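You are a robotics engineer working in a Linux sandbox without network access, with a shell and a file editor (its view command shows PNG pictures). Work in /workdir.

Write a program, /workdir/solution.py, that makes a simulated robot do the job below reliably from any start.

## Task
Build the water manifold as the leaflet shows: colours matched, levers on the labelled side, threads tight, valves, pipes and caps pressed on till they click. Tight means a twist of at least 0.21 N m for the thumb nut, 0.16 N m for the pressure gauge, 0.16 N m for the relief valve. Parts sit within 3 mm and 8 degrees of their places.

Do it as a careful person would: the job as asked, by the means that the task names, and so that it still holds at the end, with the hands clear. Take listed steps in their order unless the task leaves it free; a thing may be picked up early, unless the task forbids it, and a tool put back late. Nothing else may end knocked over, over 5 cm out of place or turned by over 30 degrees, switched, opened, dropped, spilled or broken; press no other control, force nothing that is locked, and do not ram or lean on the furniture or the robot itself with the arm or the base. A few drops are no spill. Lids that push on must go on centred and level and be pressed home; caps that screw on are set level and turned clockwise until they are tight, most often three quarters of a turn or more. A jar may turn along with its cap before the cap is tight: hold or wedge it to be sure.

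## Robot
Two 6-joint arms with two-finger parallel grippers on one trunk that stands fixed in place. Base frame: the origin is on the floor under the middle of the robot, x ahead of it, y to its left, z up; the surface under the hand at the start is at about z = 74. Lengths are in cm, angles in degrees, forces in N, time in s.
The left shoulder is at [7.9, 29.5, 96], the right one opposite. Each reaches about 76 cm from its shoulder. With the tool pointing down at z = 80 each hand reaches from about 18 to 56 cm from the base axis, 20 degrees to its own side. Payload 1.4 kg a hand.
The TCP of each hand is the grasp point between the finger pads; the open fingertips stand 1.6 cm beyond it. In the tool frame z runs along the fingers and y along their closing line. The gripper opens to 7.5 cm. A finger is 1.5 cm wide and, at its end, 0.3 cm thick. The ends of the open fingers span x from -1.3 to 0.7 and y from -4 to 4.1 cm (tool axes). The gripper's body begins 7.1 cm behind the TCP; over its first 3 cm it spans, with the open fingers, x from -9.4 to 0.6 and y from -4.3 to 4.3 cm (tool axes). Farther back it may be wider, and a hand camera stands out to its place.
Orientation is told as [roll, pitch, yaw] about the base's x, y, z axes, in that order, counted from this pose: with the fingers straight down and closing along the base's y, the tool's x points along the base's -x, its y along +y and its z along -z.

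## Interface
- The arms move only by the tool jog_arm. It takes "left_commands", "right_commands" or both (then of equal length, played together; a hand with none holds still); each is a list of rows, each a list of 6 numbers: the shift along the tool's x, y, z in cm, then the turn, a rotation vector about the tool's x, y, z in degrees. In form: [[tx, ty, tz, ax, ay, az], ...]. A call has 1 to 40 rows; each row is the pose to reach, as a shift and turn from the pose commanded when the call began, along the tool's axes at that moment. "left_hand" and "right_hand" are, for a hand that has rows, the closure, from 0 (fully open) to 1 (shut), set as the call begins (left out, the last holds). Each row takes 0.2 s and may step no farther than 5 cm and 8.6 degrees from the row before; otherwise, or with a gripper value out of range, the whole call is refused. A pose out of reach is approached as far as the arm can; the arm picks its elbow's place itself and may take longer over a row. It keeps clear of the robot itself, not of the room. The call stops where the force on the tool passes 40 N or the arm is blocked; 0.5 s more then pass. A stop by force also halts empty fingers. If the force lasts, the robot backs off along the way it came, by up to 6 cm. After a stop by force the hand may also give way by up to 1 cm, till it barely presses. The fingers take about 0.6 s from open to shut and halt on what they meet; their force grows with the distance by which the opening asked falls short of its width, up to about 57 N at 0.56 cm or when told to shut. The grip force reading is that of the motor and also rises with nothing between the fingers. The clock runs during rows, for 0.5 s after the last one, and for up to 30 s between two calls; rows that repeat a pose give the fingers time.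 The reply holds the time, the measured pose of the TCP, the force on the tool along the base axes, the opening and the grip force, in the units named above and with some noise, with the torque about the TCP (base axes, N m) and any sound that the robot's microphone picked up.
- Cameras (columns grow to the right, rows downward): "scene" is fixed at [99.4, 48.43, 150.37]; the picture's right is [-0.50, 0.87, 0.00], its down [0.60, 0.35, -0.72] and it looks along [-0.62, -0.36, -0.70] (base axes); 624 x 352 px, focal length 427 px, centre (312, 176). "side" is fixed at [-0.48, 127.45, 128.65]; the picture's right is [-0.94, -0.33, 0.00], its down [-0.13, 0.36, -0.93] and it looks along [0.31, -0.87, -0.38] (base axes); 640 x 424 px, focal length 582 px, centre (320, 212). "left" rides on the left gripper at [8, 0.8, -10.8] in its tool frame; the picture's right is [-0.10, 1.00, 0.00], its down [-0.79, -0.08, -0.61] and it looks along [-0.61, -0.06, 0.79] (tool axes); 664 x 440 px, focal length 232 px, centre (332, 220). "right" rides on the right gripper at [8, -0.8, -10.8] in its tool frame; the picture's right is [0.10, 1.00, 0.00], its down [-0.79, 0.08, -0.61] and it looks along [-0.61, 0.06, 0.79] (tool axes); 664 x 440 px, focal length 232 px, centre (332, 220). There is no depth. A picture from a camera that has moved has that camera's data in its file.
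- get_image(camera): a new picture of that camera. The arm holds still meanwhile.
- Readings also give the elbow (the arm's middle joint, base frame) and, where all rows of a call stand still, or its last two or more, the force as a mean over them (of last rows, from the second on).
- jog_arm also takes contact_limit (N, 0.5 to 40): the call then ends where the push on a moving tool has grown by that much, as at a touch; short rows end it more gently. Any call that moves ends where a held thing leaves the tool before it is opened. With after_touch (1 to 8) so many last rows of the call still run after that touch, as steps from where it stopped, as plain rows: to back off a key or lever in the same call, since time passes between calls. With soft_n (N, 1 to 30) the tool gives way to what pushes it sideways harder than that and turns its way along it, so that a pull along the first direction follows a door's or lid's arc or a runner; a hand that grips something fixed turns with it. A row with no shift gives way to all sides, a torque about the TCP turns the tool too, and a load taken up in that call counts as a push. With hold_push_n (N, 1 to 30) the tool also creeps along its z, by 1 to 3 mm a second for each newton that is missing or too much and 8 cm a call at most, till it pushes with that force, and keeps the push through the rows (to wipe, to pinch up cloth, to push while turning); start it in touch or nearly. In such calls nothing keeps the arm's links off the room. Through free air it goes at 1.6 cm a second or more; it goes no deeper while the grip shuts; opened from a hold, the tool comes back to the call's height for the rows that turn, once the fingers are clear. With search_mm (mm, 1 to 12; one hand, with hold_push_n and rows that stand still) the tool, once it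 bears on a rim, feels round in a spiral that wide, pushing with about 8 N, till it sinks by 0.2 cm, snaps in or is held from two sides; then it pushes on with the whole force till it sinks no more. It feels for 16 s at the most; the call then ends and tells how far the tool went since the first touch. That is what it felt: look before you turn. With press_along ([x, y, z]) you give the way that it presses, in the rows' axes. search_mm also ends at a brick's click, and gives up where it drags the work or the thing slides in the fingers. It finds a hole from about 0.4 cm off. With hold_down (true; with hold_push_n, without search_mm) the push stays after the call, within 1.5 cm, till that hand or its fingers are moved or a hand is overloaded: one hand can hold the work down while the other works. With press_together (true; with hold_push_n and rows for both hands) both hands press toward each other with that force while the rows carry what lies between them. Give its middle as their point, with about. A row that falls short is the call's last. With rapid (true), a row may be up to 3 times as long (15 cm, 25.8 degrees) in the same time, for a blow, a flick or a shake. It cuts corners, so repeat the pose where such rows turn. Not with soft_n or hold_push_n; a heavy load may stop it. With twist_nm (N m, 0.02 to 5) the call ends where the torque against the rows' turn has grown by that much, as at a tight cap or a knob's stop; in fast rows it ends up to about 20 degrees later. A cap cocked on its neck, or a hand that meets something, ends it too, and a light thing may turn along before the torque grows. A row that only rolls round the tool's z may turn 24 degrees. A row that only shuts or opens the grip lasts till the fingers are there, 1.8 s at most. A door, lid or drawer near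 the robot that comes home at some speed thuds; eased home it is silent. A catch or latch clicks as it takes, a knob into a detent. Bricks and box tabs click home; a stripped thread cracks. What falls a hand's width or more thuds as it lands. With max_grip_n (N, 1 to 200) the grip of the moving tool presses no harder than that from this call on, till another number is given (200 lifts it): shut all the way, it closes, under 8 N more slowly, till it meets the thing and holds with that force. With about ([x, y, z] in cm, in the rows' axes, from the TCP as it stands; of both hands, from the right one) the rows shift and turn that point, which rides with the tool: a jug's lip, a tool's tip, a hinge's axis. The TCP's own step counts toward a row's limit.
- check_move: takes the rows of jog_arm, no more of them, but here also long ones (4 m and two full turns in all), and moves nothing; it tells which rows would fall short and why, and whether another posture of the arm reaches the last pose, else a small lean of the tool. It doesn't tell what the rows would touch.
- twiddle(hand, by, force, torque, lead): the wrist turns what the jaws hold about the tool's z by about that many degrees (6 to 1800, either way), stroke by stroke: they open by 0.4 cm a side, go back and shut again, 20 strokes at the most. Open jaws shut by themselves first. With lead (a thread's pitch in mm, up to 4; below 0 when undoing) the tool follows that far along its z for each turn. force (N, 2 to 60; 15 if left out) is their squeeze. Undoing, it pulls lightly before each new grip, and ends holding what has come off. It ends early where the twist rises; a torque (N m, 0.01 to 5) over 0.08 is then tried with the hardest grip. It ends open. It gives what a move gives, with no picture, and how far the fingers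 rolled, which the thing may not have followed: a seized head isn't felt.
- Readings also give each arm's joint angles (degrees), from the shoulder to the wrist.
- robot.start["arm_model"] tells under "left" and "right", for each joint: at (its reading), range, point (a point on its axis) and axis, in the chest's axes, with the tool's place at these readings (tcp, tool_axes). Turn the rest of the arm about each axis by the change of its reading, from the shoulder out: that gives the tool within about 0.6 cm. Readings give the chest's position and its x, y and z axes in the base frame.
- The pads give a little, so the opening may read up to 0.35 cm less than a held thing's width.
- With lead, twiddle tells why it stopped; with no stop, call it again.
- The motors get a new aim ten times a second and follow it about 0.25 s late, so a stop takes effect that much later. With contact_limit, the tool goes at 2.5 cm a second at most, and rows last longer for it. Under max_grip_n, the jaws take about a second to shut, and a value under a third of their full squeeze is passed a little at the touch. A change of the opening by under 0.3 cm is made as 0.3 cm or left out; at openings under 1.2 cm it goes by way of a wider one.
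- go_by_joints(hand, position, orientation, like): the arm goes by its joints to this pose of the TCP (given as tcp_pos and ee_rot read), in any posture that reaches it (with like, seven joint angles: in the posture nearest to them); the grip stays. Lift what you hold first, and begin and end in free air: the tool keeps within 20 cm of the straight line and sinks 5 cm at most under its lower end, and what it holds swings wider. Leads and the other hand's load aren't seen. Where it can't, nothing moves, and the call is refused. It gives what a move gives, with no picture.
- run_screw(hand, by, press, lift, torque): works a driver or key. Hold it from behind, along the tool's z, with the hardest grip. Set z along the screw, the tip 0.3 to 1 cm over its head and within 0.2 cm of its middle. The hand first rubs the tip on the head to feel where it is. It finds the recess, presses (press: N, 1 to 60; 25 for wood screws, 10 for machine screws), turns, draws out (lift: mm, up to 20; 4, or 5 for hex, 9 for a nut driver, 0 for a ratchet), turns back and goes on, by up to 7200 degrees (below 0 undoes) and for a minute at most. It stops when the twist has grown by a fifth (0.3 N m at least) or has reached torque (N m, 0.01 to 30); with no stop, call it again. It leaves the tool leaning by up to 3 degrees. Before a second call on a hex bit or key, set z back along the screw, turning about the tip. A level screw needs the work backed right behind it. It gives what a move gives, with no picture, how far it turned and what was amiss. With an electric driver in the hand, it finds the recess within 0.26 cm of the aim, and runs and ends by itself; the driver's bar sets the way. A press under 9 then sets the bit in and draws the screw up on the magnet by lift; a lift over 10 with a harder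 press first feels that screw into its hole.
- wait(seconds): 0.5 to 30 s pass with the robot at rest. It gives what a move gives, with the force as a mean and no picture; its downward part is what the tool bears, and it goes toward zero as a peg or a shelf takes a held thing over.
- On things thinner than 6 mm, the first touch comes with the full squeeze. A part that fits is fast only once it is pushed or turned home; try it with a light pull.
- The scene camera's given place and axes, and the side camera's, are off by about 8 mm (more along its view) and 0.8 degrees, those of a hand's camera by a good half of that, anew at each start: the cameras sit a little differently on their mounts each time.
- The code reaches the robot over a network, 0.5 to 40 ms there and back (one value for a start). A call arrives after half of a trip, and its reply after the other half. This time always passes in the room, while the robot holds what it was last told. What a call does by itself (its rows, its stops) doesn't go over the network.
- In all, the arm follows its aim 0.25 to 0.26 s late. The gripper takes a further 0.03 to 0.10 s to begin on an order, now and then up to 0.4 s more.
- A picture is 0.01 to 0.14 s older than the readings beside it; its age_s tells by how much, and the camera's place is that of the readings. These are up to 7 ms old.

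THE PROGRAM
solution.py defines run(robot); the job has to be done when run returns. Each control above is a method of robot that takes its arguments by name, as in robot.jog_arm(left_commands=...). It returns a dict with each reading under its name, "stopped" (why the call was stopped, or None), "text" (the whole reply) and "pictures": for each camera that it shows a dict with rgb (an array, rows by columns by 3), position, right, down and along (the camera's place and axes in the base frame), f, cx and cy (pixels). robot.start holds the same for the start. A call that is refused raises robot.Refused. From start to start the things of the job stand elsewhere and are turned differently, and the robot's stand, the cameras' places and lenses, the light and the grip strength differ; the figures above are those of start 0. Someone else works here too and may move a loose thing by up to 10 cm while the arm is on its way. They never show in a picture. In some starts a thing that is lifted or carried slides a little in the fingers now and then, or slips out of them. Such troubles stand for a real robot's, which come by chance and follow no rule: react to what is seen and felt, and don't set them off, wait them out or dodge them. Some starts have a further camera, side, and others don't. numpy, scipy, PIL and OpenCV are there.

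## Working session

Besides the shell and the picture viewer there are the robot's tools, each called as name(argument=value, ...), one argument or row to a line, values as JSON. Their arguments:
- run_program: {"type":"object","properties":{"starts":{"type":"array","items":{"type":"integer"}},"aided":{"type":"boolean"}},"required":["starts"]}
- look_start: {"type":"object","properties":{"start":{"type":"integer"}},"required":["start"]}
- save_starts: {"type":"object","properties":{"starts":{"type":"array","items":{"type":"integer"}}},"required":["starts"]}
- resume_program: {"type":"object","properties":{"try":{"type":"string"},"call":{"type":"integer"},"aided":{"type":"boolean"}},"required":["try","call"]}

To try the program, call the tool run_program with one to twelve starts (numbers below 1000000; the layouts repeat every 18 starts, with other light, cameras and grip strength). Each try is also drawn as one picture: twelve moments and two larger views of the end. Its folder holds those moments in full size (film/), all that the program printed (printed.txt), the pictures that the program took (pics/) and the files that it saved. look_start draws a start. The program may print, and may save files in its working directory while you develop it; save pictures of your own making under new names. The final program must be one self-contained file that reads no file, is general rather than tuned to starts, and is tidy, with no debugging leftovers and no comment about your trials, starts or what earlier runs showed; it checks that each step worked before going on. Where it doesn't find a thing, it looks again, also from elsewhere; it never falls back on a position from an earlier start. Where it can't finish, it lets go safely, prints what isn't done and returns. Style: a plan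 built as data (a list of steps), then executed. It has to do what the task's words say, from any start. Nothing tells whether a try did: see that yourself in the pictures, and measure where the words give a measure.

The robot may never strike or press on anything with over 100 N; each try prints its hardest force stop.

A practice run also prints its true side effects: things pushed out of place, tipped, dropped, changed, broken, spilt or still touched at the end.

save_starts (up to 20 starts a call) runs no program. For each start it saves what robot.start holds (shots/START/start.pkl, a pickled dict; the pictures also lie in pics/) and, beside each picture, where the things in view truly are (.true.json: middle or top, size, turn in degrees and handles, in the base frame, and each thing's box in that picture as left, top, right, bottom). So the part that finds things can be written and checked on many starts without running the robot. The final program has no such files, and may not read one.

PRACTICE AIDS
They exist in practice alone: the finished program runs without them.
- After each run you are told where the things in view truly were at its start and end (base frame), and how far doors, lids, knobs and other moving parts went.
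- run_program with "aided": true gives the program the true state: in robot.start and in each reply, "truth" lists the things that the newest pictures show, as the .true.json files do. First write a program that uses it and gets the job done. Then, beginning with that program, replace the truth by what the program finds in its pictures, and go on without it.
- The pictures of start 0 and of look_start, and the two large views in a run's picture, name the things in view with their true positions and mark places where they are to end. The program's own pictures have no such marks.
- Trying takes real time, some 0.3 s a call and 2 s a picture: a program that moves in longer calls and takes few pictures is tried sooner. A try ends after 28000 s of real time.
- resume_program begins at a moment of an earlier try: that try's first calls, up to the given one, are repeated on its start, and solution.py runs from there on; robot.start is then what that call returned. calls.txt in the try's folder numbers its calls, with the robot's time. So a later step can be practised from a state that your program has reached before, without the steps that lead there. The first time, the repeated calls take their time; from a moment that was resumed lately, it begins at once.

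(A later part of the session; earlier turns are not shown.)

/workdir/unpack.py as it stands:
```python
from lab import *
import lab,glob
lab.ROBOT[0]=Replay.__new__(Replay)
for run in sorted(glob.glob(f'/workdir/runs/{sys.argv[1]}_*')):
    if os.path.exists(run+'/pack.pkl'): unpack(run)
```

run_program(
  starts=[136,137,138,139,140,141,142,143,144,145,146,147],
  aided=true,
)

```text
start 136: the program ran to its end; ended at 2798 s after 2016 calls; force stops 0; side effects: none; picture: runs/036_start136/film.png
truly, at the start (base frame, cm): mounting plate middle [35.5, -6.0, 76.7], turned -90.0 degrees; manifold bar middle [21.1, -6.6, 76.1], turned -89.0 degrees; spacer sleeve middle [22.2, 36.6, 75.5], turned -179.0 degrees; spacer sleeve middle [26.4, 28.5, 75.5], turned -12.0 degrees; thumb nut middle [31.9, 43.1, 74.8], turned -75.0 degrees; thumb nut middle [21.0, 42.6, 74.8], turned 87.0 degrees; blue lever valve middle [46.8, 23.7, 75.0], turned -7.0 degrees; blue pipe middle [38.5, -35.7, 77.8], turned -90.0 degrees; test cap middle [31.0, -30.1, 75.5], turned -90.0 degrees; red lever valve middle [41.6, 34.4, 75.4], turned -12.0 degrees; red pipe middle [37.0, -55.5, 74.9], turned -52.0 degrees; test cap middle [19.2, -29.2, 75.5], turned 30.0 degrees; white lever valve middle [37.5, 18.1, 76.9], turned -90.0 degrees; white pipe middle [38.5, -30.1, 77.8], turned -90.0 degrees; test cap middle [20.2, -44.6, 75.5], turned -11.0 degrees; green lever valve middle [33.6, 30.6, 75.4], turned 97.0 degrees
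truly, at the end (base frame, cm): mounting plate middle [35.6, -6.0, 76.7], turned -90.0 degrees; manifold bar middle [34.3, -6.1, 79.2], turned -90.0 degrees; spacer sleeve middle [35.5, -21.2, 76.0], turned 150.0 degrees; spacer sleeve middle [35.7, 9.1, 76.0], turned 16.0 degrees; thumb nut middle [35.6, 9.2, 78.3], turned 176.0 degrees; thumb nut middle [35.5, -21.2, 78.3], turned 126.0 degrees; blue lever valve middle [34.9, 0.6, 82.4], turned -91.0 degrees; blue pipe middle [35.5, 0.6, 86.9], turned -15.0 degrees; test cap middle [35.5, 0.6, 90.1], turned -18.0 degrees; red lever valve middle [34.9, -3.9, 82.4], turned -91.0 degrees; red pipe middle [35.5, -3.9, 86.9], turned 163.0 degrees; test cap middle [35.4, -3.9, 90.1], turned 119.0 degrees; white lever valve middle [34.9, -8.4, 82.4], turned -90.0 degrees; white pipe middle [35.4, -8.4, 86.9], turned -61.0 degrees; test cap middle [35.4, -8.4, 90.1], turned -11.0 degrees; green lever valve middle [34.9, -12.9, 82.4], turned -91.0 degrees
spacer at the far end: the left arm was stopped: a row fell short
thumb nut at the far end: the thumb nut is not where it was
thumb nut at the far end: the thumb nut is not home yet
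valve 2: the red lever valve slipped out of the left hand
valve 2: the red lever valve looks different from near
valve 2: the right arm was stopped: a row fell short
valve 2: the right arm was stopped: a row fell short

start 137: the program ran to its end; ended at 2709 s after 1957 calls; force stops 0; side effects: none; picture: runs/036_start137/film.png
truly, at the start (base frame, cm): mounting plate middle [50.5, 4.0, 76.7], turned -90.0 degrees; manifold bar middle [36.1, 3.4, 76.1], turned -91.0 degrees; spacer sleeve middle [36.3, 46.8, 75.5], turned 93.0 degrees; spacer sleeve middle [31.6, 52.1, 75.1], turned -19.0 degrees; thumb nut middle [34.3, 36.7, 75.2], turned -156.0 degrees; thumb nut middle [40.0, 53.2, 74.8], turned 59.0 degrees; blue lever valve middle [48.5, 45.7, 75.4], turned -112.0 degrees; blue pipe middle [61.5, -34.2, 74.9], turned 13.0 degrees; test cap middle [46.0, -20.1, 75.5], turned -90.0 degrees; red lever valve middle [62.0, 31.5, 75.0], turned -19.0 degrees; red pipe middle [40.0, -39.1, 75.3], turned -85.0 degrees; test cap middle [34.4, -28.9, 75.5], turned -4.0 degrees; white lever valve middle [52.5, 28.1, 76.9], turned -90.0 degrees; white pipe middle [53.5, -20.1, 77.8], turned -90.0 degrees; test cap middle [56.0, -36.0, 75.5], turned 128.0 degrees; green lever valve middle [56.7, 41.5, 75.5], turned -9.0 degrees
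truly, at the end (base frame, cm): mounting plate middle [50.6, 4.0, 76.7], turned -89.0 degrees; manifold bar middle [49.4, 4.0, 79.2], turned -90.0 degrees; spacer sleeve middle [50.5, 19.1, 76.0], turned -10.0 degrees; spacer sleeve middle [50.7, -11.3, 76.0], turned -122.0 degrees; thumb nut middle [50.5, 19.2, 78.3], turned -65.0 degrees; thumb nut middle [50.8, -11.2, 78.3], turned 22.0 degrees; blue lever valve middle [50.0, 10.8, 82.4], turned -91.0 degrees; blue pipe middle [50.5, 10.8, 86.9], turned -90.0 degrees; test cap middle [50.5, 10.8, 90.1], turned -30.0 degrees; red lever valve middle [50.0, 6.3, 82.4], turned -88.0 degrees; red pipe middle [50.6, 6.3, 86.9], turned -83.0 degrees; test cap middle [50.6, 6.3, 90.1], turned 75.0 degrees; white lever valve middle [50.0, 1.8, 82.4], turned -89.0 degrees; white pipe middle [50.6, 1.8, 86.9], turned -88.0 degrees; test cap middle [50.6, 1.8, 90.1], turned 145.0 degrees; green lever valve middle [50.0, -2.7, 82.4], turned -91.0 degrees
valve 2: the red lever valve is not where it was

start 138: the program ran to its end; ended at 2198 s after 1606 calls; force stops 0; side effects: none; picture: runs/036_start138/film.png
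truly, at the start (base frame, cm): mounting plate middle [40.5, 9.0, 76.7], turned -90.0 degrees; manifold bar middle [26.0, 8.9, 76.1], turned -91.0 degrees; spacer sleeve middle [26.9, 44.3, 75.5], turned -164.0 degrees; spacer sleeve middle [32.9, 42.0, 75.5], turned 178.0 degrees; thumb nut middle [24.7, 34.0, 75.2], turned 126.0 degrees; thumb nut middle [34.0, 35.5, 75.2], turned -90.0 degrees; blue lever valve middle [42.5, 38.7, 76.9], turned -90.0 degrees; blue pipe middle [43.5, -20.7, 77.8], turned -90.0 degrees; test cap middle [36.0, -15.1, 75.5], turned -90.0 degrees; red lever valve middle [42.6, 41.9, 75.6], turned 90.0 degrees; red pipe middle [42.5, -34.3, 75.3], turned 98.0 degrees; test cap middle [34.3, -30.7, 75.5], turned -101.0 degrees; white lever valve middle [42.5, 33.1, 76.9], turned -90.0 degrees; white pipe middle [43.5, -15.1, 77.8], turned -90.0 degrees; test cap middle [36.0, -26.3, 75.5], turned -90.0 degrees; green lever valve middle [52.1, 37.4, 75.0], turned -9.0 degrees
truly, at the end (base frame, cm): mounting plate middle [40.5, 9.0, 76.7], turned -89.0 degrees; manifold bar middle [39.3, 9.1, 79.2], turned -89.0 degrees; spacer sleeve middle [40.8, -6.3, 76.0], turned 73.0 degrees; spacer sleeve middle [40.4, 24.2, 76.0], turned 161.0 degrees; thumb nut middle [40.7, -6.2, 78.3], turned -24.0 degrees; thumb nut middle [40.3, 24.2, 78.3], turned -67.0 degrees; blue lever valve middle [39.8, 15.9, 82.4], turned -90.0 degrees; blue pipe middle [40.4, 15.9, 86.9], turned -40.0 degrees; test cap middle [40.4, 15.9, 90.1], turned -45.0 degrees; red lever valve middle [39.9, 11.3, 82.4], turned -88.0 degrees; red pipe middle [40.4, 11.4, 86.9], turned -27.0 degrees; test cap middle [40.5, 6.8, 90.1], turned -87.0 degrees; white lever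 valve middle [39.9, 6.9, 82.4], turned -89.0 degrees; white pipe middle [40.5, 6.9, 86.9], turned -28.0 degrees; test cap middle [40.4, 11.4, 90.1], turned -12.0 degrees; green lever valve middle [40.0, 2.4, 82.4], turned -89.0 degrees

start 139: the program ran to its end; ended at 2524 s after 1813 calls; force stops 0; side effects: none; picture: runs/036_start139/film.png
truly, at the start (base frame, cm): mounting plate middle [45.5, -1.0, 76.7], turned -90.0 degrees; manifold bar middle [28.4, -1.8, 76.1], turned -83.0 degrees; spacer sleeve middle [41.1, 37.4, 75.5], turned -134.0 degrees; spacer sleeve middle [33.5, 33.3, 75.5], turned -91.0 degrees; thumb nut middle [38.9, 47.7, 74.8], turned -107.0 degrees; thumb nut middle [39.0, 25.5, 75.2], turned -90.0 degrees; blue lever valve middle [56.3, 41.6, 75.0], turned -3.0 degrees; blue pipe middle [48.5, -30.7, 77.8], turned -90.0 degrees; test cap middle [41.0, -25.1, 75.5], turned -90.0 degrees; red lever valve middle [45.7, 35.0, 75.5], turned -1.0 degrees; red pipe middle [50.9, -47.4, 74.9], turned -87.0 degrees; test cap middle [31.9, -25.8, 75.5], turned 7.0 degrees; white lever valve middle [47.5, 23.1, 76.9], turned -90.0 degrees; white pipe middle [48.5, -25.1, 77.8], turned -90.0 degrees; test cap middle [41.0, -36.3, 75.5], turned -90.0 degrees; green lever valve middle [56.7, 31.1, 75.0], turned -3.0 degrees
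truly, at the end (base frame, cm): mounting plate middle [45.5, -1.0, 76.7], turned -90.0 degrees; manifold bar middle [44.2, -1.1, 79.2], turned -90.0 degrees; spacer sleeve middle [45.5, -16.3, 76.0], turned 163.0 degrees; spacer sleeve middle [45.6, 14.1, 76.0], turned -124.0 degrees; thumb nut middle [45.4, -16.2, 78.3], turned 54.0 degrees; thumb nut middle [45.5, 14.2, 78.3], turned -45.0 degrees; blue lever valve middle [44.9, 5.6, 82.4], turned -90.0 degrees; blue pipe middle [45.4, 5.6, 86.9], turned -79.0 degrees; test cap middle [45.4, 5.6, 90.1], turned -78.0 degrees; red lever valve middle [44.9, 1.1, 82.4], turned -90.0 degrees; red pipe middle [45.4, 1.1, 86.9], turned -26.0 degrees; test cap middle [45.4, 1.1, 90.1], turned -11.0 degrees; white lever valve middle [44.8, -3.4, 82.4], turned -89.0 degrees; white pipe middle [45.4, -3.4, 86.9], turned -88.0 degrees; test cap middle [45.4, -3.4, 90.1], turned -45.0 degrees; green lever valve middle [44.8, -7.9, 82.4], turned -91.0 degrees

start 140: the program ran to its end; ended at 2694 s after 1976 calls; force stops 0; side effects: none; picture: runs/036_start140/film.png
truly, at the start (base frame, cm): mounting plate middle [45.5, 4.0, 76.7], turned -90.0 degrees; manifold bar middle [32.0, 4.0, 76.1], turned -90.0 degrees; spacer sleeve middle [28.9, 35.6, 75.5], turned -137.0 degrees; spacer sleeve middle [29.3, 47.1, 75.5], turned 168.0 degrees; thumb nut middle [35.9, 40.1, 75.2], turned 53.0 degrees; thumb nut middle [37.3, 52.5, 74.8], turned 111.0 degrees; blue lever valve middle [49.3, 47.2, 76.9], turned -173.0 degrees; blue pipe middle [48.5, -25.7, 77.8], turned -90.0 degrees; test cap middle [41.0, -20.1, 75.5], turned -90.0 degrees; red lever valve middle [43.8, 46.1, 75.6], turned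 29.0 degrees; red pipe middle [53.5, -44.6, 74.9], turned -47.0 degrees; test cap middle [28.3, -20.0, 75.5], turned -156.0 degrees; white lever valve middle [47.5, 28.1, 76.9], turned -90.0 degrees; white pipe middle [48.5, -20.1, 77.8], turned -90.0 degrees; test cap middle [34.7, -18.0, 75.5], turned -154.0 degrees; green lever valve middle [51.1, 36.9, 75.4], turned -83.0 degrees
truly, at the end (base frame, cm): mounting plate middle [45.7, 4.0, 76.7], turned -90.0 degrees; manifold bar middle [44.4, 4.1, 79.2], turned -90.0 degrees; spacer sleeve middle [45.7, 19.3, 76.0], turned 165.0 degrees; spacer sleeve middle [45.7, -11.2, 76.0], turned 20.0 degrees; thumb nut middle [45.7, 19.2, 78.3], turned 127.0 degrees; thumb nut middle [45.7, -11.2, 78.3], turned 69.0 degrees; blue lever valve middle [45.1, 10.8, 82.4], turned -89.0 degrees; blue pipe middle [45.6, 10.9, 86.9], turned -24.0 degrees; test cap middle [45.6, 6.4, 90.1], turned -28.0 degrees; red lever valve middle [45.1, 6.4, 82.4], turned -89.0 degrees; red pipe middle [45.6, 6.4, 86.9], turned -100.0 degrees; test cap middle [45.6, 1.9, 90.1], turned -78.0 degrees; white lever valve middle [45.1, 1.9, 82.4], turned -89.0 degrees; white pipe middle [45.6, 1.9, 86.9], turned -119.0 degrees; test cap middle [45.6, 10.8, 90.1], turned -91.0 degrees; green lever valve middle [45.1, -2.6, 82.4], turned -92.0 degrees
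pipe 4: the green pipe slipped out of the right hand
cap 1: the fingers did not shut on the test cap as they should
cap 1: the test cap is not home yet

start 141: the program ran to its end; ended at 2880 s after 2182 calls; force stops 0; side effects: none; picture: runs/036_start141/film.png
truly, at the start (base frame, cm): mounting plate middle [45.5, -1.0, 76.7], turned -90.0 degrees; manifold bar middle [28.4, -1.8, 76.1], turned -82.0 degrees; spacer sleeve middle [28.3, 32.3, 75.5], turned -47.0 degrees; spacer sleeve middle [29.6, 25.1, 75.5], turned 94.0 degrees; thumb nut middle [29.2, 41.5, 75.2], turned 101.0 degrees; thumb nut middle [35.2, 45.5, 74.8], turned 128.0 degrees; blue lever valve middle [44.5, 34.8, 75.4], turned 129.0 degrees; blue pipe middle [55.8, -38.4, 74.9], turned -6.0 degrees; test cap middle [41.0, -25.1, 75.5], turned -90.0 degrees; red lever valve middle [56.8, 39.7, 75.0], turned -18.0 degrees; red pipe middle [36.5, -50.5, 74.9], turned 91.0 degrees; test cap middle [35.1, -30.0, 75.5], turned -7.0 degrees; white lever valve middle [58.8, 32.5, 75.0], turned -94.0 degrees; white pipe middle [48.5, -25.1, 77.8], turned -90.0 degrees; test cap middle [40.4, -40.8, 75.5], turned 92.0 degrees; green lever valve middle [44.4, 42.8, 76.9], turned 160.0 degrees
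truly, at the end (base frame, cm): mounting plate middle [45.5, -1.0, 76.7], turned -90.0 degrees; manifold bar middle [44.3, -1.1, 79.2], turned -90.0 degrees; spacer sleeve middle [45.6, -16.3, 76.0], turned -169.0 degrees; spacer sleeve middle [45.5, 14.2, 76.0], turned 33.0 degrees; thumb nut middle [45.6, 14.2, 78.3], turned -168.0 degrees; thumb nut middle [45.5, -16.2, 78.3], turned -161.0 degrees; blue lever valve middle [44.9, 5.7, 82.4], turned -90.0 degrees; blue pipe middle [45.5, 5.7, 86.9], turned 102.0 degrees; test cap middle [45.5, 5.7, 90.1], turned -60.0 degrees; red lever valve middle [44.9, 1.1, 82.4], turned -88.0 degrees; red pipe middle [45.4, 1.1, 86.9], turned -28.0 degrees; test cap middle [45.4, 1.1, 90.1], turned 67.0 degrees; white lever valve middle [44.9, -3.3, 82.4], turned -92.0 degrees; white pipe middle [45.5, -3.3, 86.9], turned -90.0 degrees; test cap middle [45.5, -3.3, 90.1], turned 135.0 degrees; green lever valve middle [44.9, -7.9, 82.4], turned -89.0 degrees
thumb nut at the inlet end: the thumb nut is not where it was
pipe 1: the blue pipe does not find its way in
pipe 1: the blue pipe is not where it was

start 142: the program ran to its end; ended at 2396 s after 1705 calls; force stops 0; side effects: none; picture: runs/036_start142/film.png
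truly, at the start (base frame, cm): mounting plate middle [40.5, -1.0, 76.7], turned -90.0 degrees; manifold bar middle [22.9, 0.3, 76.1], turned -98.0 degrees; spacer sleeve middle [36.5, 40.6, 75.5], turned -102.0 degrees; spacer sleeve middle [35.6, 46.9, 75.1], turned -72.0 degrees; thumb nut middle [34.9, 33.6, 75.2], turned -71.0 degrees; thumb nut middle [24.6, 28.9, 75.2], turned 105.0 degrees; blue lever valve middle [45.0, 36.1, 75.6], turned 179.0 degrees; blue pipe middle [43.5, -30.7, 77.8], turned -90.0 degrees; test cap middle [36.0, -25.1, 75.5], turned -90.0 degrees; red lever valve middle [43.5, 42.9, 76.9], turned 160.0 degrees; red pipe middle [30.8, -41.0, 75.3], turned 29.0 degrees; test cap middle [24.7, -24.9, 75.5], turned -115.0 degrees; white lever valve middle [42.5, 23.1, 76.9], turned -90.0 degrees; white pipe middle [43.5, -25.1, 77.8], turned -90.0 degrees; test cap middle [36.0, -36.3, 75.5], turned -90.0 degrees; green lever valve middle [51.1, 35.1, 75.0], turned 168.0 degrees
truly, at the end (base frame, cm): mounting plate middle [40.6, -1.0, 76.7], turned -89.0 degrees; manifold bar middle [39.3, -1.1, 79.2], turned -89.0 degrees; spacer sleeve middle [40.4, 14.2, 76.0], turned 172.0 degrees; spacer sleeve middle [41.0, -16.2, 76.0], turned -160.0 degrees; thumb nut middle [40.3, 14.2, 78.3], turned 10.0 degrees; thumb nut middle [41.0, -16.2, 78.3], turned 168.0 degrees; blue lever valve middle [39.9, 5.6, 82.4], turned -88.0 degrees; blue pipe middle [40.4, 5.6, 86.9], turned -42.0 degrees; test cap middle [40.4, 5.6, 90.1], turned -57.0 degrees; red lever valve middle [39.9, 1.1, 82.4], turned -89.0 degrees; red pipe middle [40.5, 1.1, 86.9], turned 138.0 degrees; test cap middle [40.5, 1.1, 90.1], turned -142.0 degrees; white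 lever valve middle [40.0, -3.4, 82.4], turned -89.0 degrees; white pipe middle [40.6, -3.4, 86.9], turned -89.0 degrees; test cap middle [40.6, -3.4, 90.1], turned -42.0 degrees; green lever valve middle [40.1, -7.9, 82.4], turned -87.0 degrees

start 143: the program ran to its end; ended at 2673 s after 1958 calls; force stops 0; side effects: none; picture: runs/036_start143/film.png
truly, at the start (base frame, cm): mounting plate middle [40.5, -1.0, 76.7], turned -90.0 degrees; manifold bar middle [24.7, -1.6, 76.1], turned -93.0 degrees; spacer sleeve middle [21.7, 40.3, 75.5], turned 38.0 degrees; spacer sleeve middle [31.3, 31.6, 75.5], turned 34.0 degrees; thumb nut middle [30.0, 40.5, 75.2], turned 174.0 degrees; thumb nut middle [23.7, 27.6, 75.2], turned -150.0 degrees; blue lever valve middle [45.4, 31.4, 75.4], turned -171.0 degrees; blue pipe middle [43.5, -30.7, 77.8], turned -90.0 degrees; test cap middle [36.0, -25.1, 75.5], turned -90.0 degrees; red lever valve middle [51.4, 38.6, 75.0], turned 3.0 degrees; red pipe middle [27.8, -49.1, 74.9], turned -117.0 degrees; test cap middle [29.1, -33.2, 75.5], turned 26.0 degrees; white lever valve middle [54.9, 26.2, 75.0], turned -8.0 degrees; white pipe middle [43.5, -25.1, 77.8], turned -90.0 degrees; test cap middle [36.0, -36.3, 75.5], turned -90.0 degrees; green lever valve middle [38.6, 34.6, 75.4], turned -117.0 degrees
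truly, at the end (base frame, cm): mounting plate middle [40.5, -1.0, 76.7], turned -90.0 degrees; manifold bar middle [39.2, -0.9, 79.2], turned -90.0 degrees; spacer sleeve middle [40.6, -16.1, 76.0], turned -3.0 degrees; spacer sleeve middle [40.5, 14.2, 76.0], turned 5.0 degrees; thumb nut middle [40.5, -16.2, 78.3], turned -92.0 degrees; thumb nut middle [40.4, 14.2, 78.3], turned -42.0 degrees; blue lever valve middle [39.8, 5.8, 82.4], turned -90.0 degrees; blue pipe middle [40.3, 5.8, 86.9], turned -14.0 degrees; test cap middle [40.3, 5.8, 90.1], turned -58.0 degrees; red lever valve middle [39.8, 1.3, 82.4], turned -89.0 degrees; red pipe middle [40.4, 1.3, 86.9], turned 75.0 degrees; test cap middle [40.4, 1.3, 90.1], turned 121.0 degrees; white lever valve middle [39.8, -3.2, 82.4], turned -90.0 degrees; white pipe middle [40.4, -3.2, 86.9], turned -73.0 degrees; test cap middle [40.4, -3.2, 90.1], turned -27.0 degrees; green lever valve middle [39.8, -7.7, 82.4], turned -91.0 degrees
valve 1: the fingers do not get down to the blue lever valve
valve 1: the fingers did not shut on the blue lever valve as they should
valve 1: the blue lever valve had to be pushed into the open first
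valve 1: the fingers did not shut on the blue lever valve as they should
cap 4: the fingers do not get down to the test cap
cap 4: the fingers do not get down to the test cap

start 144: the program ran to its end; ended at 2694 s after 1971 calls; force stops 0; side effects: none; picture: runs/036_start144/film.png
truly, at the start (base frame, cm): mounting plate middle [45.5, 4.0, 76.7], turned -90.0 degrees; manifold bar middle [28.7, 3.0, 76.1], turned -82.0 degrees; spacer sleeve middle [34.3, 53.0, 75.1], turned -124.0 degrees; spacer sleeve middle [39.8, 52.7, 75.1], turned 149.0 degrees; thumb nut middle [31.5, 46.4, 75.2], turned -84.0 degrees; thumb nut middle [29.4, 37.6, 75.2], turned 178.0 degrees; blue lever valve middle [56.5, 39.4, 75.0], turned -8.0 degrees; blue pipe middle [48.5, -25.7, 77.8], turned -90.0 degrees; test cap middle [41.0, -20.1, 75.5], turned -90.0 degrees; red lever valve middle [42.7, 43.4, 75.4], turned 85.0 degrees; red pipe middle [45.1, -47.8, 74.9], turned -139.0 degrees; test cap middle [41.0, -25.7, 75.5], turned -90.0 degrees; white lever valve middle [47.5, 28.1, 76.9], turned -90.0 degrees; white pipe middle [48.5, -20.1, 77.8], turned -90.0 degrees; test cap middle [41.0, -31.3, 75.5], turned -90.0 degrees; green lever valve middle [44.7, 38.4, 75.4], turned -9.0 degrees
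truly, at the end (base frame, cm): mounting plate middle [45.5, 4.0, 76.7], turned -90.0 degrees; manifold bar middle [44.2, 4.1, 79.2], turned -90.0 degrees; spacer sleeve middle [45.5, -11.3, 76.0], turned 151.0 degrees; spacer sleeve middle [45.5, 19.2, 76.0], turned 91.0 degrees; thumb nut middle [45.5, -11.2, 78.3], turned 179.0 degrees; thumb nut middle [45.4, 19.2, 78.3], turned -128.0 degrees; blue lever valve middle [44.9, 10.8, 82.4], turned -89.0 degrees; blue pipe middle [45.4, 10.8, 86.9], turned -34.0 degrees; test cap middle [45.4, 10.8, 90.1], turned -12.0 degrees; red lever valve middle [44.9, 6.3, 82.4], turned -88.0 degrees; red pipe middle [45.4, 6.3, 86.9], turned -89.0 degrees; test cap middle [45.4, 6.2, 90.1], turned -26.0 degrees; white lever valve middle [44.9, 1.8, 82.4], turned -88.0 degrees; white pipe middle [45.4, 1.8, 86.9], turned -49.0 degrees; test cap middle [45.4, 1.8, 90.1], turned -41.0 degrees; green lever valve middle [44.9, -2.7, 82.4], turned -88.0 degrees
valve 4: the green lever valve slipped out of the left hand
pipe 1: the blue pipe is not home yet
cap 4: the fingers do not get down to the test cap

start 145: the program ran to its end; ended at 2498 s after 1827 calls; force stops 0; side effects: none; picture: runs/036_start145/film.png
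truly, at the start (base frame, cm): mounting plate middle [35.5, -1.0, 76.7], turned -90.0 degrees; manifold bar middle [19.0, -1.6, 76.1], turned -90.0 degrees; spacer sleeve middle [18.2, 46.2, 75.1], turned 6.0 degrees; spacer sleeve middle [19.4, 41.5, 75.5], turned 74.0 degrees; thumb nut middle [31.3, 40.3, 75.2], turned 115.0 degrees; thumb nut middle [27.3, 32.7, 75.2], turned -155.0 degrees; blue lever valve middle [37.5, 28.7, 76.9], turned -90.0 degrees; blue pipe middle [38.5, -30.7, 77.8], turned -90.0 degrees; test cap middle [31.0, -25.1, 75.5], turned -90.0 degrees; red lever valve middle [36.1, 35.5, 75.4], turned -89.0 degrees; red pipe middle [35.5, -49.4, 74.9], turned -87.0 degrees; test cap middle [26.4, -40.9, 75.5], turned 89.0 degrees; white lever valve middle [37.5, 23.1, 76.9], turned -90.0 degrees; white pipe middle [38.5, -25.1, 77.8], turned -90.0 degrees; test cap middle [31.0, -36.3, 75.5], turned -90.0 degrees; green lever valve middle [49.3, 37.7, 75.0], turned 16.0 degrees
truly, at the end (base frame, cm): mounting plate middle [35.8, -0.9, 76.7], turned -89.0 degrees; manifold bar middle [34.5, -1.1, 79.2], turned -89.0 degrees; spacer sleeve middle [36.2, -16.2, 76.0], turned 102.0 degrees; spacer sleeve middle [35.5, 14.3, 76.0], turned 19.0 degrees; thumb nut middle [36.2, -16.1, 78.3], turned -54.0 degrees; thumb nut middle [35.4, 14.2, 78.3], turned -83.0 degrees; blue lever valve middle [35.0, 5.7, 82.4], turned -89.0 degrees; blue pipe middle [35.5, 5.7, 86.9], turned -14.0 degrees; test cap middle [35.5, 5.7, 90.1], turned -85.0 degrees; red lever valve middle [35.1, 1.2, 82.4], turned -88.0 degrees; red pipe middle [35.6, 1.2, 86.9], turned -126.0 degrees; test cap middle [35.8, -3.3, 90.1], turned -158.0 degrees; white lever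 valve middle [35.2, -3.3, 82.4], turned -88.0 degrees; white pipe middle [35.8, -3.3, 86.9], turned -52.0 degrees; test cap middle [35.6, 1.2, 90.1], turned -8.0 degrees; green lever valve middle [35.3, -7.8, 82.4], turned -90.0 degrees

start 146: the program ran to its end; ended at 2551 s after 1896 calls; force stops 0; side effects: none; picture: runs/036_start146/film.png
truly, at the start (base frame, cm): mounting plate middle [45.5, 9.0, 76.7], turned -90.0 degrees; manifold bar middle [28.1, 7.8, 76.1], turned -96.0 degrees; spacer sleeve middle [30.0, 39.3, 75.5], turned -118.0 degrees; spacer sleeve middle [36.3, 43.0, 75.5], turned -61.0 degrees; thumb nut middle [39.5, 55.4, 74.8], turned -109.0 degrees; thumb nut middle [39.0, 35.5, 75.2], turned -90.0 degrees; blue lever valve middle [43.3, 49.5, 75.4], turned 137.0 degrees; blue pipe middle [48.5, -20.7, 77.8], turned -90.0 degrees; test cap middle [41.0, -15.1, 75.5], turned -90.0 degrees; red lever valve middle [51.2, 45.1, 75.4], turned -177.0 degrees; red pipe middle [35.5, -34.2, 75.3], turned -87.0 degrees; test cap middle [35.4, -29.9, 75.5], turned -6.0 degrees; white lever valve middle [59.7, 39.4, 75.0], turned -125.0 degrees; white pipe middle [48.5, -15.1, 77.8], turned -90.0 degrees; test cap middle [43.9, -29.6, 75.5], turned 58.0 degrees; green lever valve middle [43.0, 43.2, 75.4], turned -80.0 degrees
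truly, at the end (base frame, cm): mounting plate middle [45.3, 8.9, 76.7], turned -90.0 degrees; manifold bar middle [44.1, 9.0, 79.2], turned -90.0 degrees; spacer sleeve middle [45.3, -6.3, 76.0], turned 139.0 degrees; spacer sleeve middle [45.5, 24.1, 76.0], turned -87.0 degrees; thumb nut middle [45.3, -6.3, 78.3], turned 85.0 degrees; thumb nut middle [45.4, 24.1, 78.3], turned -15.0 degrees; blue lever valve middle [44.7, 15.8, 82.4], turned -90.0 degrees; blue pipe middle [45.3, 15.8, 86.9], turned -17.0 degrees; test cap middle [45.3, 15.8, 90.1], turned -104.0 degrees; red lever valve middle [44.7, 11.3, 82.4], turned -88.0 degrees; red pipe middle [45.3, 11.3, 86.9], turned -88.0 degrees; test cap middle [45.2, 6.8, 90.1], turned 73.0 degrees; white lever valve middle [44.7, 6.8, 82.4], turned -95.0 degrees; white pipe middle [45.2, 6.8, 86.9], turned -46.0 degrees; test cap middle [45.3, 11.3, 90.1], turned 138.0 degrees; green lever valve middle [44.7, 2.3, 82.4], turned -89.0 degrees
pipe 2: the fingers do not get down to the red pipe

start 147: the program ran to its end; ended at 2575 s after 1758 calls; force stops 0; side effects: none; picture: runs/036_start147/film.png
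truly, at the start (base frame, cm): mounting plate middle [35.5, -6.0, 76.7], turned -90.0 degrees; manifold bar middle [19.6, -5.0, 76.1], turned -90.0 degrees; spacer sleeve middle [24.5, 43.0, 75.1], turned -113.0 degrees; spacer sleeve middle [26.1, 25.8, 75.5], turned 10.0 degrees; thumb nut middle [28.0, 34.1, 75.2], turned -22.0 degrees; thumb nut middle [29.0, 20.5, 75.2], turned -90.0 degrees; blue lever valve middle [46.8, 27.7, 75.0], turned 95.0 degrees; blue pipe middle [38.5, -35.7, 77.8], turned -90.0 degrees; test cap middle [26.7, -44.8, 75.5], turned -115.0 degrees; red lever valve middle [37.5, 34.9, 76.9], turned -90.0 degrees; red pipe middle [22.8, -54.2, 74.9], turned -87.0 degrees; test cap middle [31.0, -35.7, 75.5], turned -90.0 degrees; white lever valve middle [37.5, 18.1, 76.9], turned -90.0 degrees; white pipe middle [38.5, -30.1, 77.8], turned -90.0 degrees; test cap middle [31.6, -45.1, 75.5], turned 19.0 degrees; green lever valve middle [39.0, 30.3, 76.9], turned -71.0 degrees
truly, at the end (base frame, cm): mounting plate middle [35.5, -6.0, 76.7], turned -90.0 degrees; manifold bar middle [34.3, -6.1, 79.2], turned -90.0 degrees; spacer sleeve middle [35.6, -21.2, 76.0], turned 97.0 degrees; spacer sleeve middle [35.6, 9.2, 76.0], turned 39.0 degrees; thumb nut middle [35.6, 9.2, 78.3], turned 162.0 degrees; thumb nut middle [35.5, -21.2, 78.3], turned -56.0 degrees; blue lever valve middle [34.9, 0.7, 82.4], turned -89.0 degrees; blue pipe middle [35.5, 0.7, 86.9], turned -28.0 degrees; test cap middle [35.4, -8.4, 90.1], turned -21.0 degrees; red lever valve middle [34.9, -3.8, 82.4], turned -89.0 degrees; red pipe middle [35.5, -3.8, 86.9], turned -142.0 degrees; test cap middle [35.5, 0.7, 90.1], turned -13.0 degrees; white lever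 valve middle [34.9, -8.3, 82.4], turned -90.0 degrees; white pipe middle [35.4, -8.3, 86.9], turned -60.0 degrees; test cap middle [35.5, -3.8, 90.1], turned 95.0 degrees; green lever valve middle [34.9, -12.9, 82.4], turned -90.0 degrees
thumb nut at the inlet end: the thumb nut slipped out of the left hand
thumb nut at the inlet end: the fingers lost the thumb nut
thumb nut at the inlet end: the thumb nut is not where it was
thumb nut at the inlet end: the thumb nut is not where it was
thumb nut at the far end: the thumb nut is not home yet
pipe 2: the red pipe slipped out of the right hand
```

```bash
cd /workdir && ./py unpack.py 036 >/dev/null 2>&1; for r in runs/036_start*; do echo "$r $(grep 'END real\|TIME UP\|CRASH\|GIVING' $r/dbg.txt | cut -c1-120)"; done; grep -H "!!" runs/036_start*/dbg.txt | sed 's/runs.036_start//; s/.dbg.txt//' | cut -c1-200
```

```text
runs/036_start136 [2016] checkpoint END real 7323 cpu 240 sim 2798.4 rss 215 done 27
runs/036_start137 [1957] checkpoint END real 7099 cpu 183 sim 2709.1 rss 212 done 27
runs/036_start138 [1606] checkpoint END real 6117 cpu 152 sim 2197.8 rss 227 done 27
runs/036_start139 [1813] checkpoint END real 6875 cpu 173 sim 2523.6 rss 219 done 27
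runs/036_start140 [1976] checkpoint END real 7032 cpu 176 sim 2693.5 rss 215 done 27
runs/036_start141 [2182] checkpoint END real 7366 cpu 213 sim 2880.1 rss 213 done 27
runs/036_start142 [1705] checkpoint END real 6811 cpu 156 sim 2395.9 rss 220 done 27
runs/036_start143 [1958] checkpoint END real 6996 cpu 212 sim 2673.3 rss 220 done 27
runs/036_start144 [1971] checkpoint END real 7125 cpu 183 sim 2693.6 rss 217 done 27
runs/036_start145 [1827] checkpoint END real 7155 cpu 163 sim 2497.6 rss 219 done 27
runs/036_start146 [1896] checkpoint END real 6693 cpu 182 sim 2551.1 rss 212 done 27
runs/036_start147 [1758] checkpoint END real 6785 cpu 225 sim 2575.0 rss 212 done 27
136:[424]    !! left stopped in row 5 (left hand): the torque grew by the amount asked; the commanded pose is now the measured one  [ 1.9 -0.9 -0.2]
136:[624]    !! right stopped in row 8 (right hand): the torque grew by the amount asked; the commanded pose is now the measured one  [-0.7  0.3  0.2]
136:[642]    !! right stopped in row 5 (right hand): the torque grew by the amount asked; the commanded pose is now the measured one  [-3.8 -0.2  0.9]
136:[660]    !! right stopped in row 5 (right hand): the torque grew by the amount asked; the commanded pose is now the measured one  [-2.5  0.  -0.4]
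136:[678]    !! right stopped in row 5 (right hand): the torque grew by the amount asked; the commanded pose is now the measured one  [-2.5 -0.1 -0.1]
136:[694]    !! right stopped in row 4 (right hand): the torque grew by the amount asked; the commanded pose is now the measured one  [-2.9  0.1 -0.3]
136:[711]    !! right stopped in row 5 (right hand): the torque grew by the amount asked; the commanded pose is now the measured one  [-4.1  1.2 -0.5]
136:[728]    !! right stopped in row 5 (right hand): the torque grew by the amount asked; the commanded pose is now the measured one  [-2.7 -0.1  0.2]
136:[744]    !! right stopped in row 4 (right hand): the torque grew by the amount asked; the commanded pose is now the measured one  [-4.1  0.6  0.5]
136:[852]    !! right stopped in row 19 (right hand): the torque grew by the amount asked; the commanded pose is now the measured one  [-2.2 -0.8 -1.4]
136:[985]    !! right stopped in row 19 (right hand): the torque grew by the amount asked; the commanded pose is now the measured one  [-0.2  0.   0.4]
136:[1150]    !! left stopped in row 4 (left hand): the held thing left the tool; the commanded pose is now the measured one  [-0.1  0.   0.2]
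137:[422]    !! left stopped in row 5 (left hand): the torque grew by the amount asked; the commanded pose is now the measured one  [3.2 0.  0.2]
137:[597]    !! right stopped in row 8 (right hand): the torque grew by the amount asked; the commanded pose is now the measured one  [-5.1 -1.7 -0.6]
137:[623]    !! right stopped in row 7 (right hand): the torque grew by the amount asked; the commanded pose is now the measured one  [-2.5 -0.5 -1.3]
137:[703]    !! left stopped in row 21 (left hand): the torque grew by the amount asked; the commanded pose is now the measured one  [ 2.   0.2 -0.5]
137:[793]    !! right stopped in row 18 (right hand): the torque grew by the amount asked; the commanded pose is now the measured one  [0.  0.3 0.2]
137:[1536]    !! right stopped in row 1 (right hand): the arm was blocked; the commanded pose is now the measured one  [-1.9 -1.4  3.6]
138:[365]    !! left stopped in row 6 (left hand): the torque grew by the amount asked; the commanded pose is now the measured one  [3.2 0.  0.6]
138:[492]    !! left stopped in row 9 (left hand): the torque grew by the amount asked; the commanded pose is now the measured one  [0.4 0.7 0.4]
138:[555]    !! left stopped in row 20 (left hand): the torque grew by the amount asked; the commanded pose is now the measured one  [-0.5  0.  -0.4]
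138:[689]    !! right stopped in row 19 (right hand): the torque grew by the amount asked; the commanded pose is now the measured one  [ 0.1 -0.2 -0.6]
139:[416]    !! left stopped in row 7 (left hand): the torque grew by the amount asked; the commanded pose is now the measured one  [ 3.7 -0.3  0.3]
139:[596]    !! right stopped in row 8 (right hand): the torque grew by the amount asked; the commanded pose is now the measured one  [-3.5 -0.2 -0.6]
139:[675]    !! right stopped in row 5 (right hand): the torque grew by the amount asked; the commanded pose is now the measured one  [-6.6 -4.5 -2.4]
139:[837]    !! right stopped in row 20 (right hand): the torque grew by the amount asked; the commanded pose is now the measured one  [-0.8 -0.2 -1.6]
140:[412]    !! left stopped in row 9 (left hand): the torque grew by the amount asked; the commanded pose is now the measured one  [ 4.1 -0.6  0. ]
140:[640]    !! right stopped in row 8 (right hand): the torque grew by the amount asked; the commanded pose is now the measured one  [-1.5 -1.2 -0.2]
140:[711]    !! left stopped in row 18 (left hand): the torque grew by the amount asked; the commanded pose is now the measured one  [0.3 0.8 0.2]
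140:[891]    !! right stopped in row 17 (right hand): the torque grew by the amount asked; the commanded pose is now the measured one  [-1.8 -0.3 -0.4]
140:[1503]    !! right stopped in row 5 (right hand): the held thing left the tool; the commanded pose is now the measured one  [-0.5  0.2 -0.4]
141:[450]    !! left stopped in row 8 (left hand): the torque grew by the amount asked; the commanded pose is now the measured one  [ 3.9 -0.7  0.3]
141:[674]    !! right stopped in row 5 (right hand): the torque grew by the amount asked; the commanded pose is now the measured one  [-6.2 -1.  -0.3]
141:[755]    !! right stopped in row 14 (right hand): the torque grew by the amount asked; the commanded pose is now the measured one  [ 0.5  0.2 -0.5]
141:[909]    !! right stopped in row 18 (right hand): the torque grew by the amount asked; the commanded pose is now the measured one  [0.2 0.6 1.6]
142:[359]    !! left stopped in row 7 (left hand): the torque grew by the amount asked; the commanded pose is now the measured one  [5.  0.1 0.3]
142:[378]    !! left stopped in row 4 (left hand): the torque grew by the amount asked; the commanded pose is now the measured one  [ 1.9  1.7 -0.6]
142:[578]    !! right stopped in row 7 (right hand): the torque grew by the amount asked; the commanded pose is now the measured one  [-1.7 -0.7  0.9]
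142:[688]    !! right stopped in row 5 (right hand): the torque grew by the amount asked; the commanded pose is now the measured one  [3.7 5.1 1.9]
142:[803]    !! right stopped in row 20 (right hand): the torque grew by the amount asked; the commanded pose is now the measured one  [ 0.5  0.7 -0.4]
142:[1241]    !! right stopped in row 1 (right hand): the arm was blocked; the commanded pose is now the measured one  [0.2 0.1 4. ]
143:[401]    !! left stopped in row 9 (left hand): the torque grew by the amount asked; the commanded pose is now the measured one  [ 4.5 -0.9 -0.4]
143:[565]    !! right stopped in row 6 (right hand): the torque grew by the amount asked; the commanded pose is now the measured one  [-4.1  0.9  0.7]
143:[582]    !! right stopped in row 5 (right hand): the torque grew by the amount asked; the commanded pose is now the measured one  [-2.9 -1.   1. ]
143:[665]    !! right stopped in row 15 (right hand): the torque grew by the amount asked; the commanded pose is now the measured one  [-1.1 -0.9 -0.4]
143:[791]    !! right stopped in row 20 (right hand): the torque grew by the amount asked; the commanded pose is now the measured one  [-1.2  0.3  0.2]
144:[446]    !! left stopped in row 6 (left hand): the torque grew by the amount asked; the commanded pose is now the measured one  [ 5.7 -0.2  0.7]
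144:[464]    !! left stopped in row 4 (left hand): the torque grew by the amount asked; the commanded pose is now the measured one  [5.5 1.1 0.7]
144:[668]    !! right stopped in row 9 (right hand): the torque grew by the amount asked; the commanded pose is now the measured one  [-0.5  0.1 -0.1]
144:[741]    !! left stopped in row 20 (left hand): the torque grew by the amount asked; the commanded pose is now the measured one  [ 1.7 -0.6 -0.7]
144:[890]    !! right stopped in row 19 (right hand): the torque grew by the amount asked; the commanded pose is now the measured one  [-0.4  0.2 -0.5]
144:[1225]    !! left stopped in row 5 (left hand): the held thing left the tool; the commanded pose is now the measured one  [-2.3  0.   0.1]
145:[392]    !! left stopped in row 6 (left hand): the torque grew by the amount asked; the commanded pose is now the measured one  [ 2.1 -1.2  1.9]
145:[408]    !! left stopped in row 4 (left hand): the torque grew by the amount asked; the commanded pose is now the measured one  [3.2 0.8 1.3]
145:[426]    !! left stopped in row 4 (left hand): the torque grew by the amount asked; the commanded pose is now the measured one  [ 2.1 -0.7  0.4]
145:[444]    !! left stopped in row 4 (left hand): the torque grew by the amount asked; the commanded pose is now the measured one  [ 2.1 -0.4 -0.7]
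145:[461]    !! left stopped in row 4 (left hand): the torque grew by the amount asked; the commanded pose is now the measured one  [ 0.3  0.8 -0.7]
145:[477]    !! left stopped in row 4 (left hand): the torque grew by the amount asked; the commanded pose is now the measured one  [ 3.3 -0.4  0.6]
145:[493]    !! left stopped in row 4 (left hand): the torque grew by the amount asked; the commanded pose is now the measured one  [3.  0.5 0.5]
145:[511]    !! left stopped in row 4 (left hand): the torque grew by the amount asked; the commanded pose is now the measured one  [2.5 1.  1.1]
145:[704]    !! left stopped in row 7 (left hand): the torque grew by the amount asked; the commanded pose is now the measured one  [ 8.1 -8.7  1.3]
145:[800]    !! left stopped in row 21 (left hand): the torque grew by the amount asked; the commanded pose is now the measured one  [-2.7  2.9  0.2]
145:[981]    !! right stopped in row 21 (right hand): the torque grew by the amount asked; the commanded pose is now the measured one  [ 0.3  0.  -0.2]
146:[396]    !! left stopped in row 10 (left hand): the torque grew by the amount asked; the commanded pose is now the measured one  [ 2.8 -0.2  0. ]
146:[582]    !! left stopped in row 5 (left hand): the torque grew by the amount asked; the commanded pose is now the measured one  [ 3.  -2.2  0.6]
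146:[654]    !! left stopped in row 21 (left hand): the torque grew by the amount asked; the commanded pose is now the measured one  [ 4.7 -0.2  0.2]
146:[753]    !! right stopped in row 19 (right hand): the torque grew by the amount asked; the commanded pose is now the measured one  [-0.2 -1.   0.7]
147:[272]    !! left stopped in row 5 (left hand): the held thing left the tool; the commanded pose is now the measured one  [-1.9  1.  -0.7]
147:[650]    !! right stopped in row 5 (right hand): the torque grew by the amount asked; the commanded pose is now the measured one  [-4.8 -0.1  0.2]
147:[670]    !! right stopped in row 4 (right hand): the torque grew by the amount asked; the commanded pose is now the measured one  [-6.3 -0.1  1.7]
147:[822]    !! left stopped in row 6 (left hand): the torque grew by the amount asked; the commanded pose is now the measured one  [1.6 0.  1. ]
147:[902]    !! right stopped in row 20 (right hand): the torque grew by the amount asked; the commanded pose is now the measured one  [-3.4 -2.9  0.3]
147:[964]    !! right stopped in row 19 (right hand): the torque grew by the amount asked; the commanded pose is now the measured one  [-1.1  1.1  0.8]
147:[1333]    !! right stopped in row 5 (right hand): the held thing left the tool; the commanded pose is now the measured one  [ 0.  -0.7 -3.7]
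```

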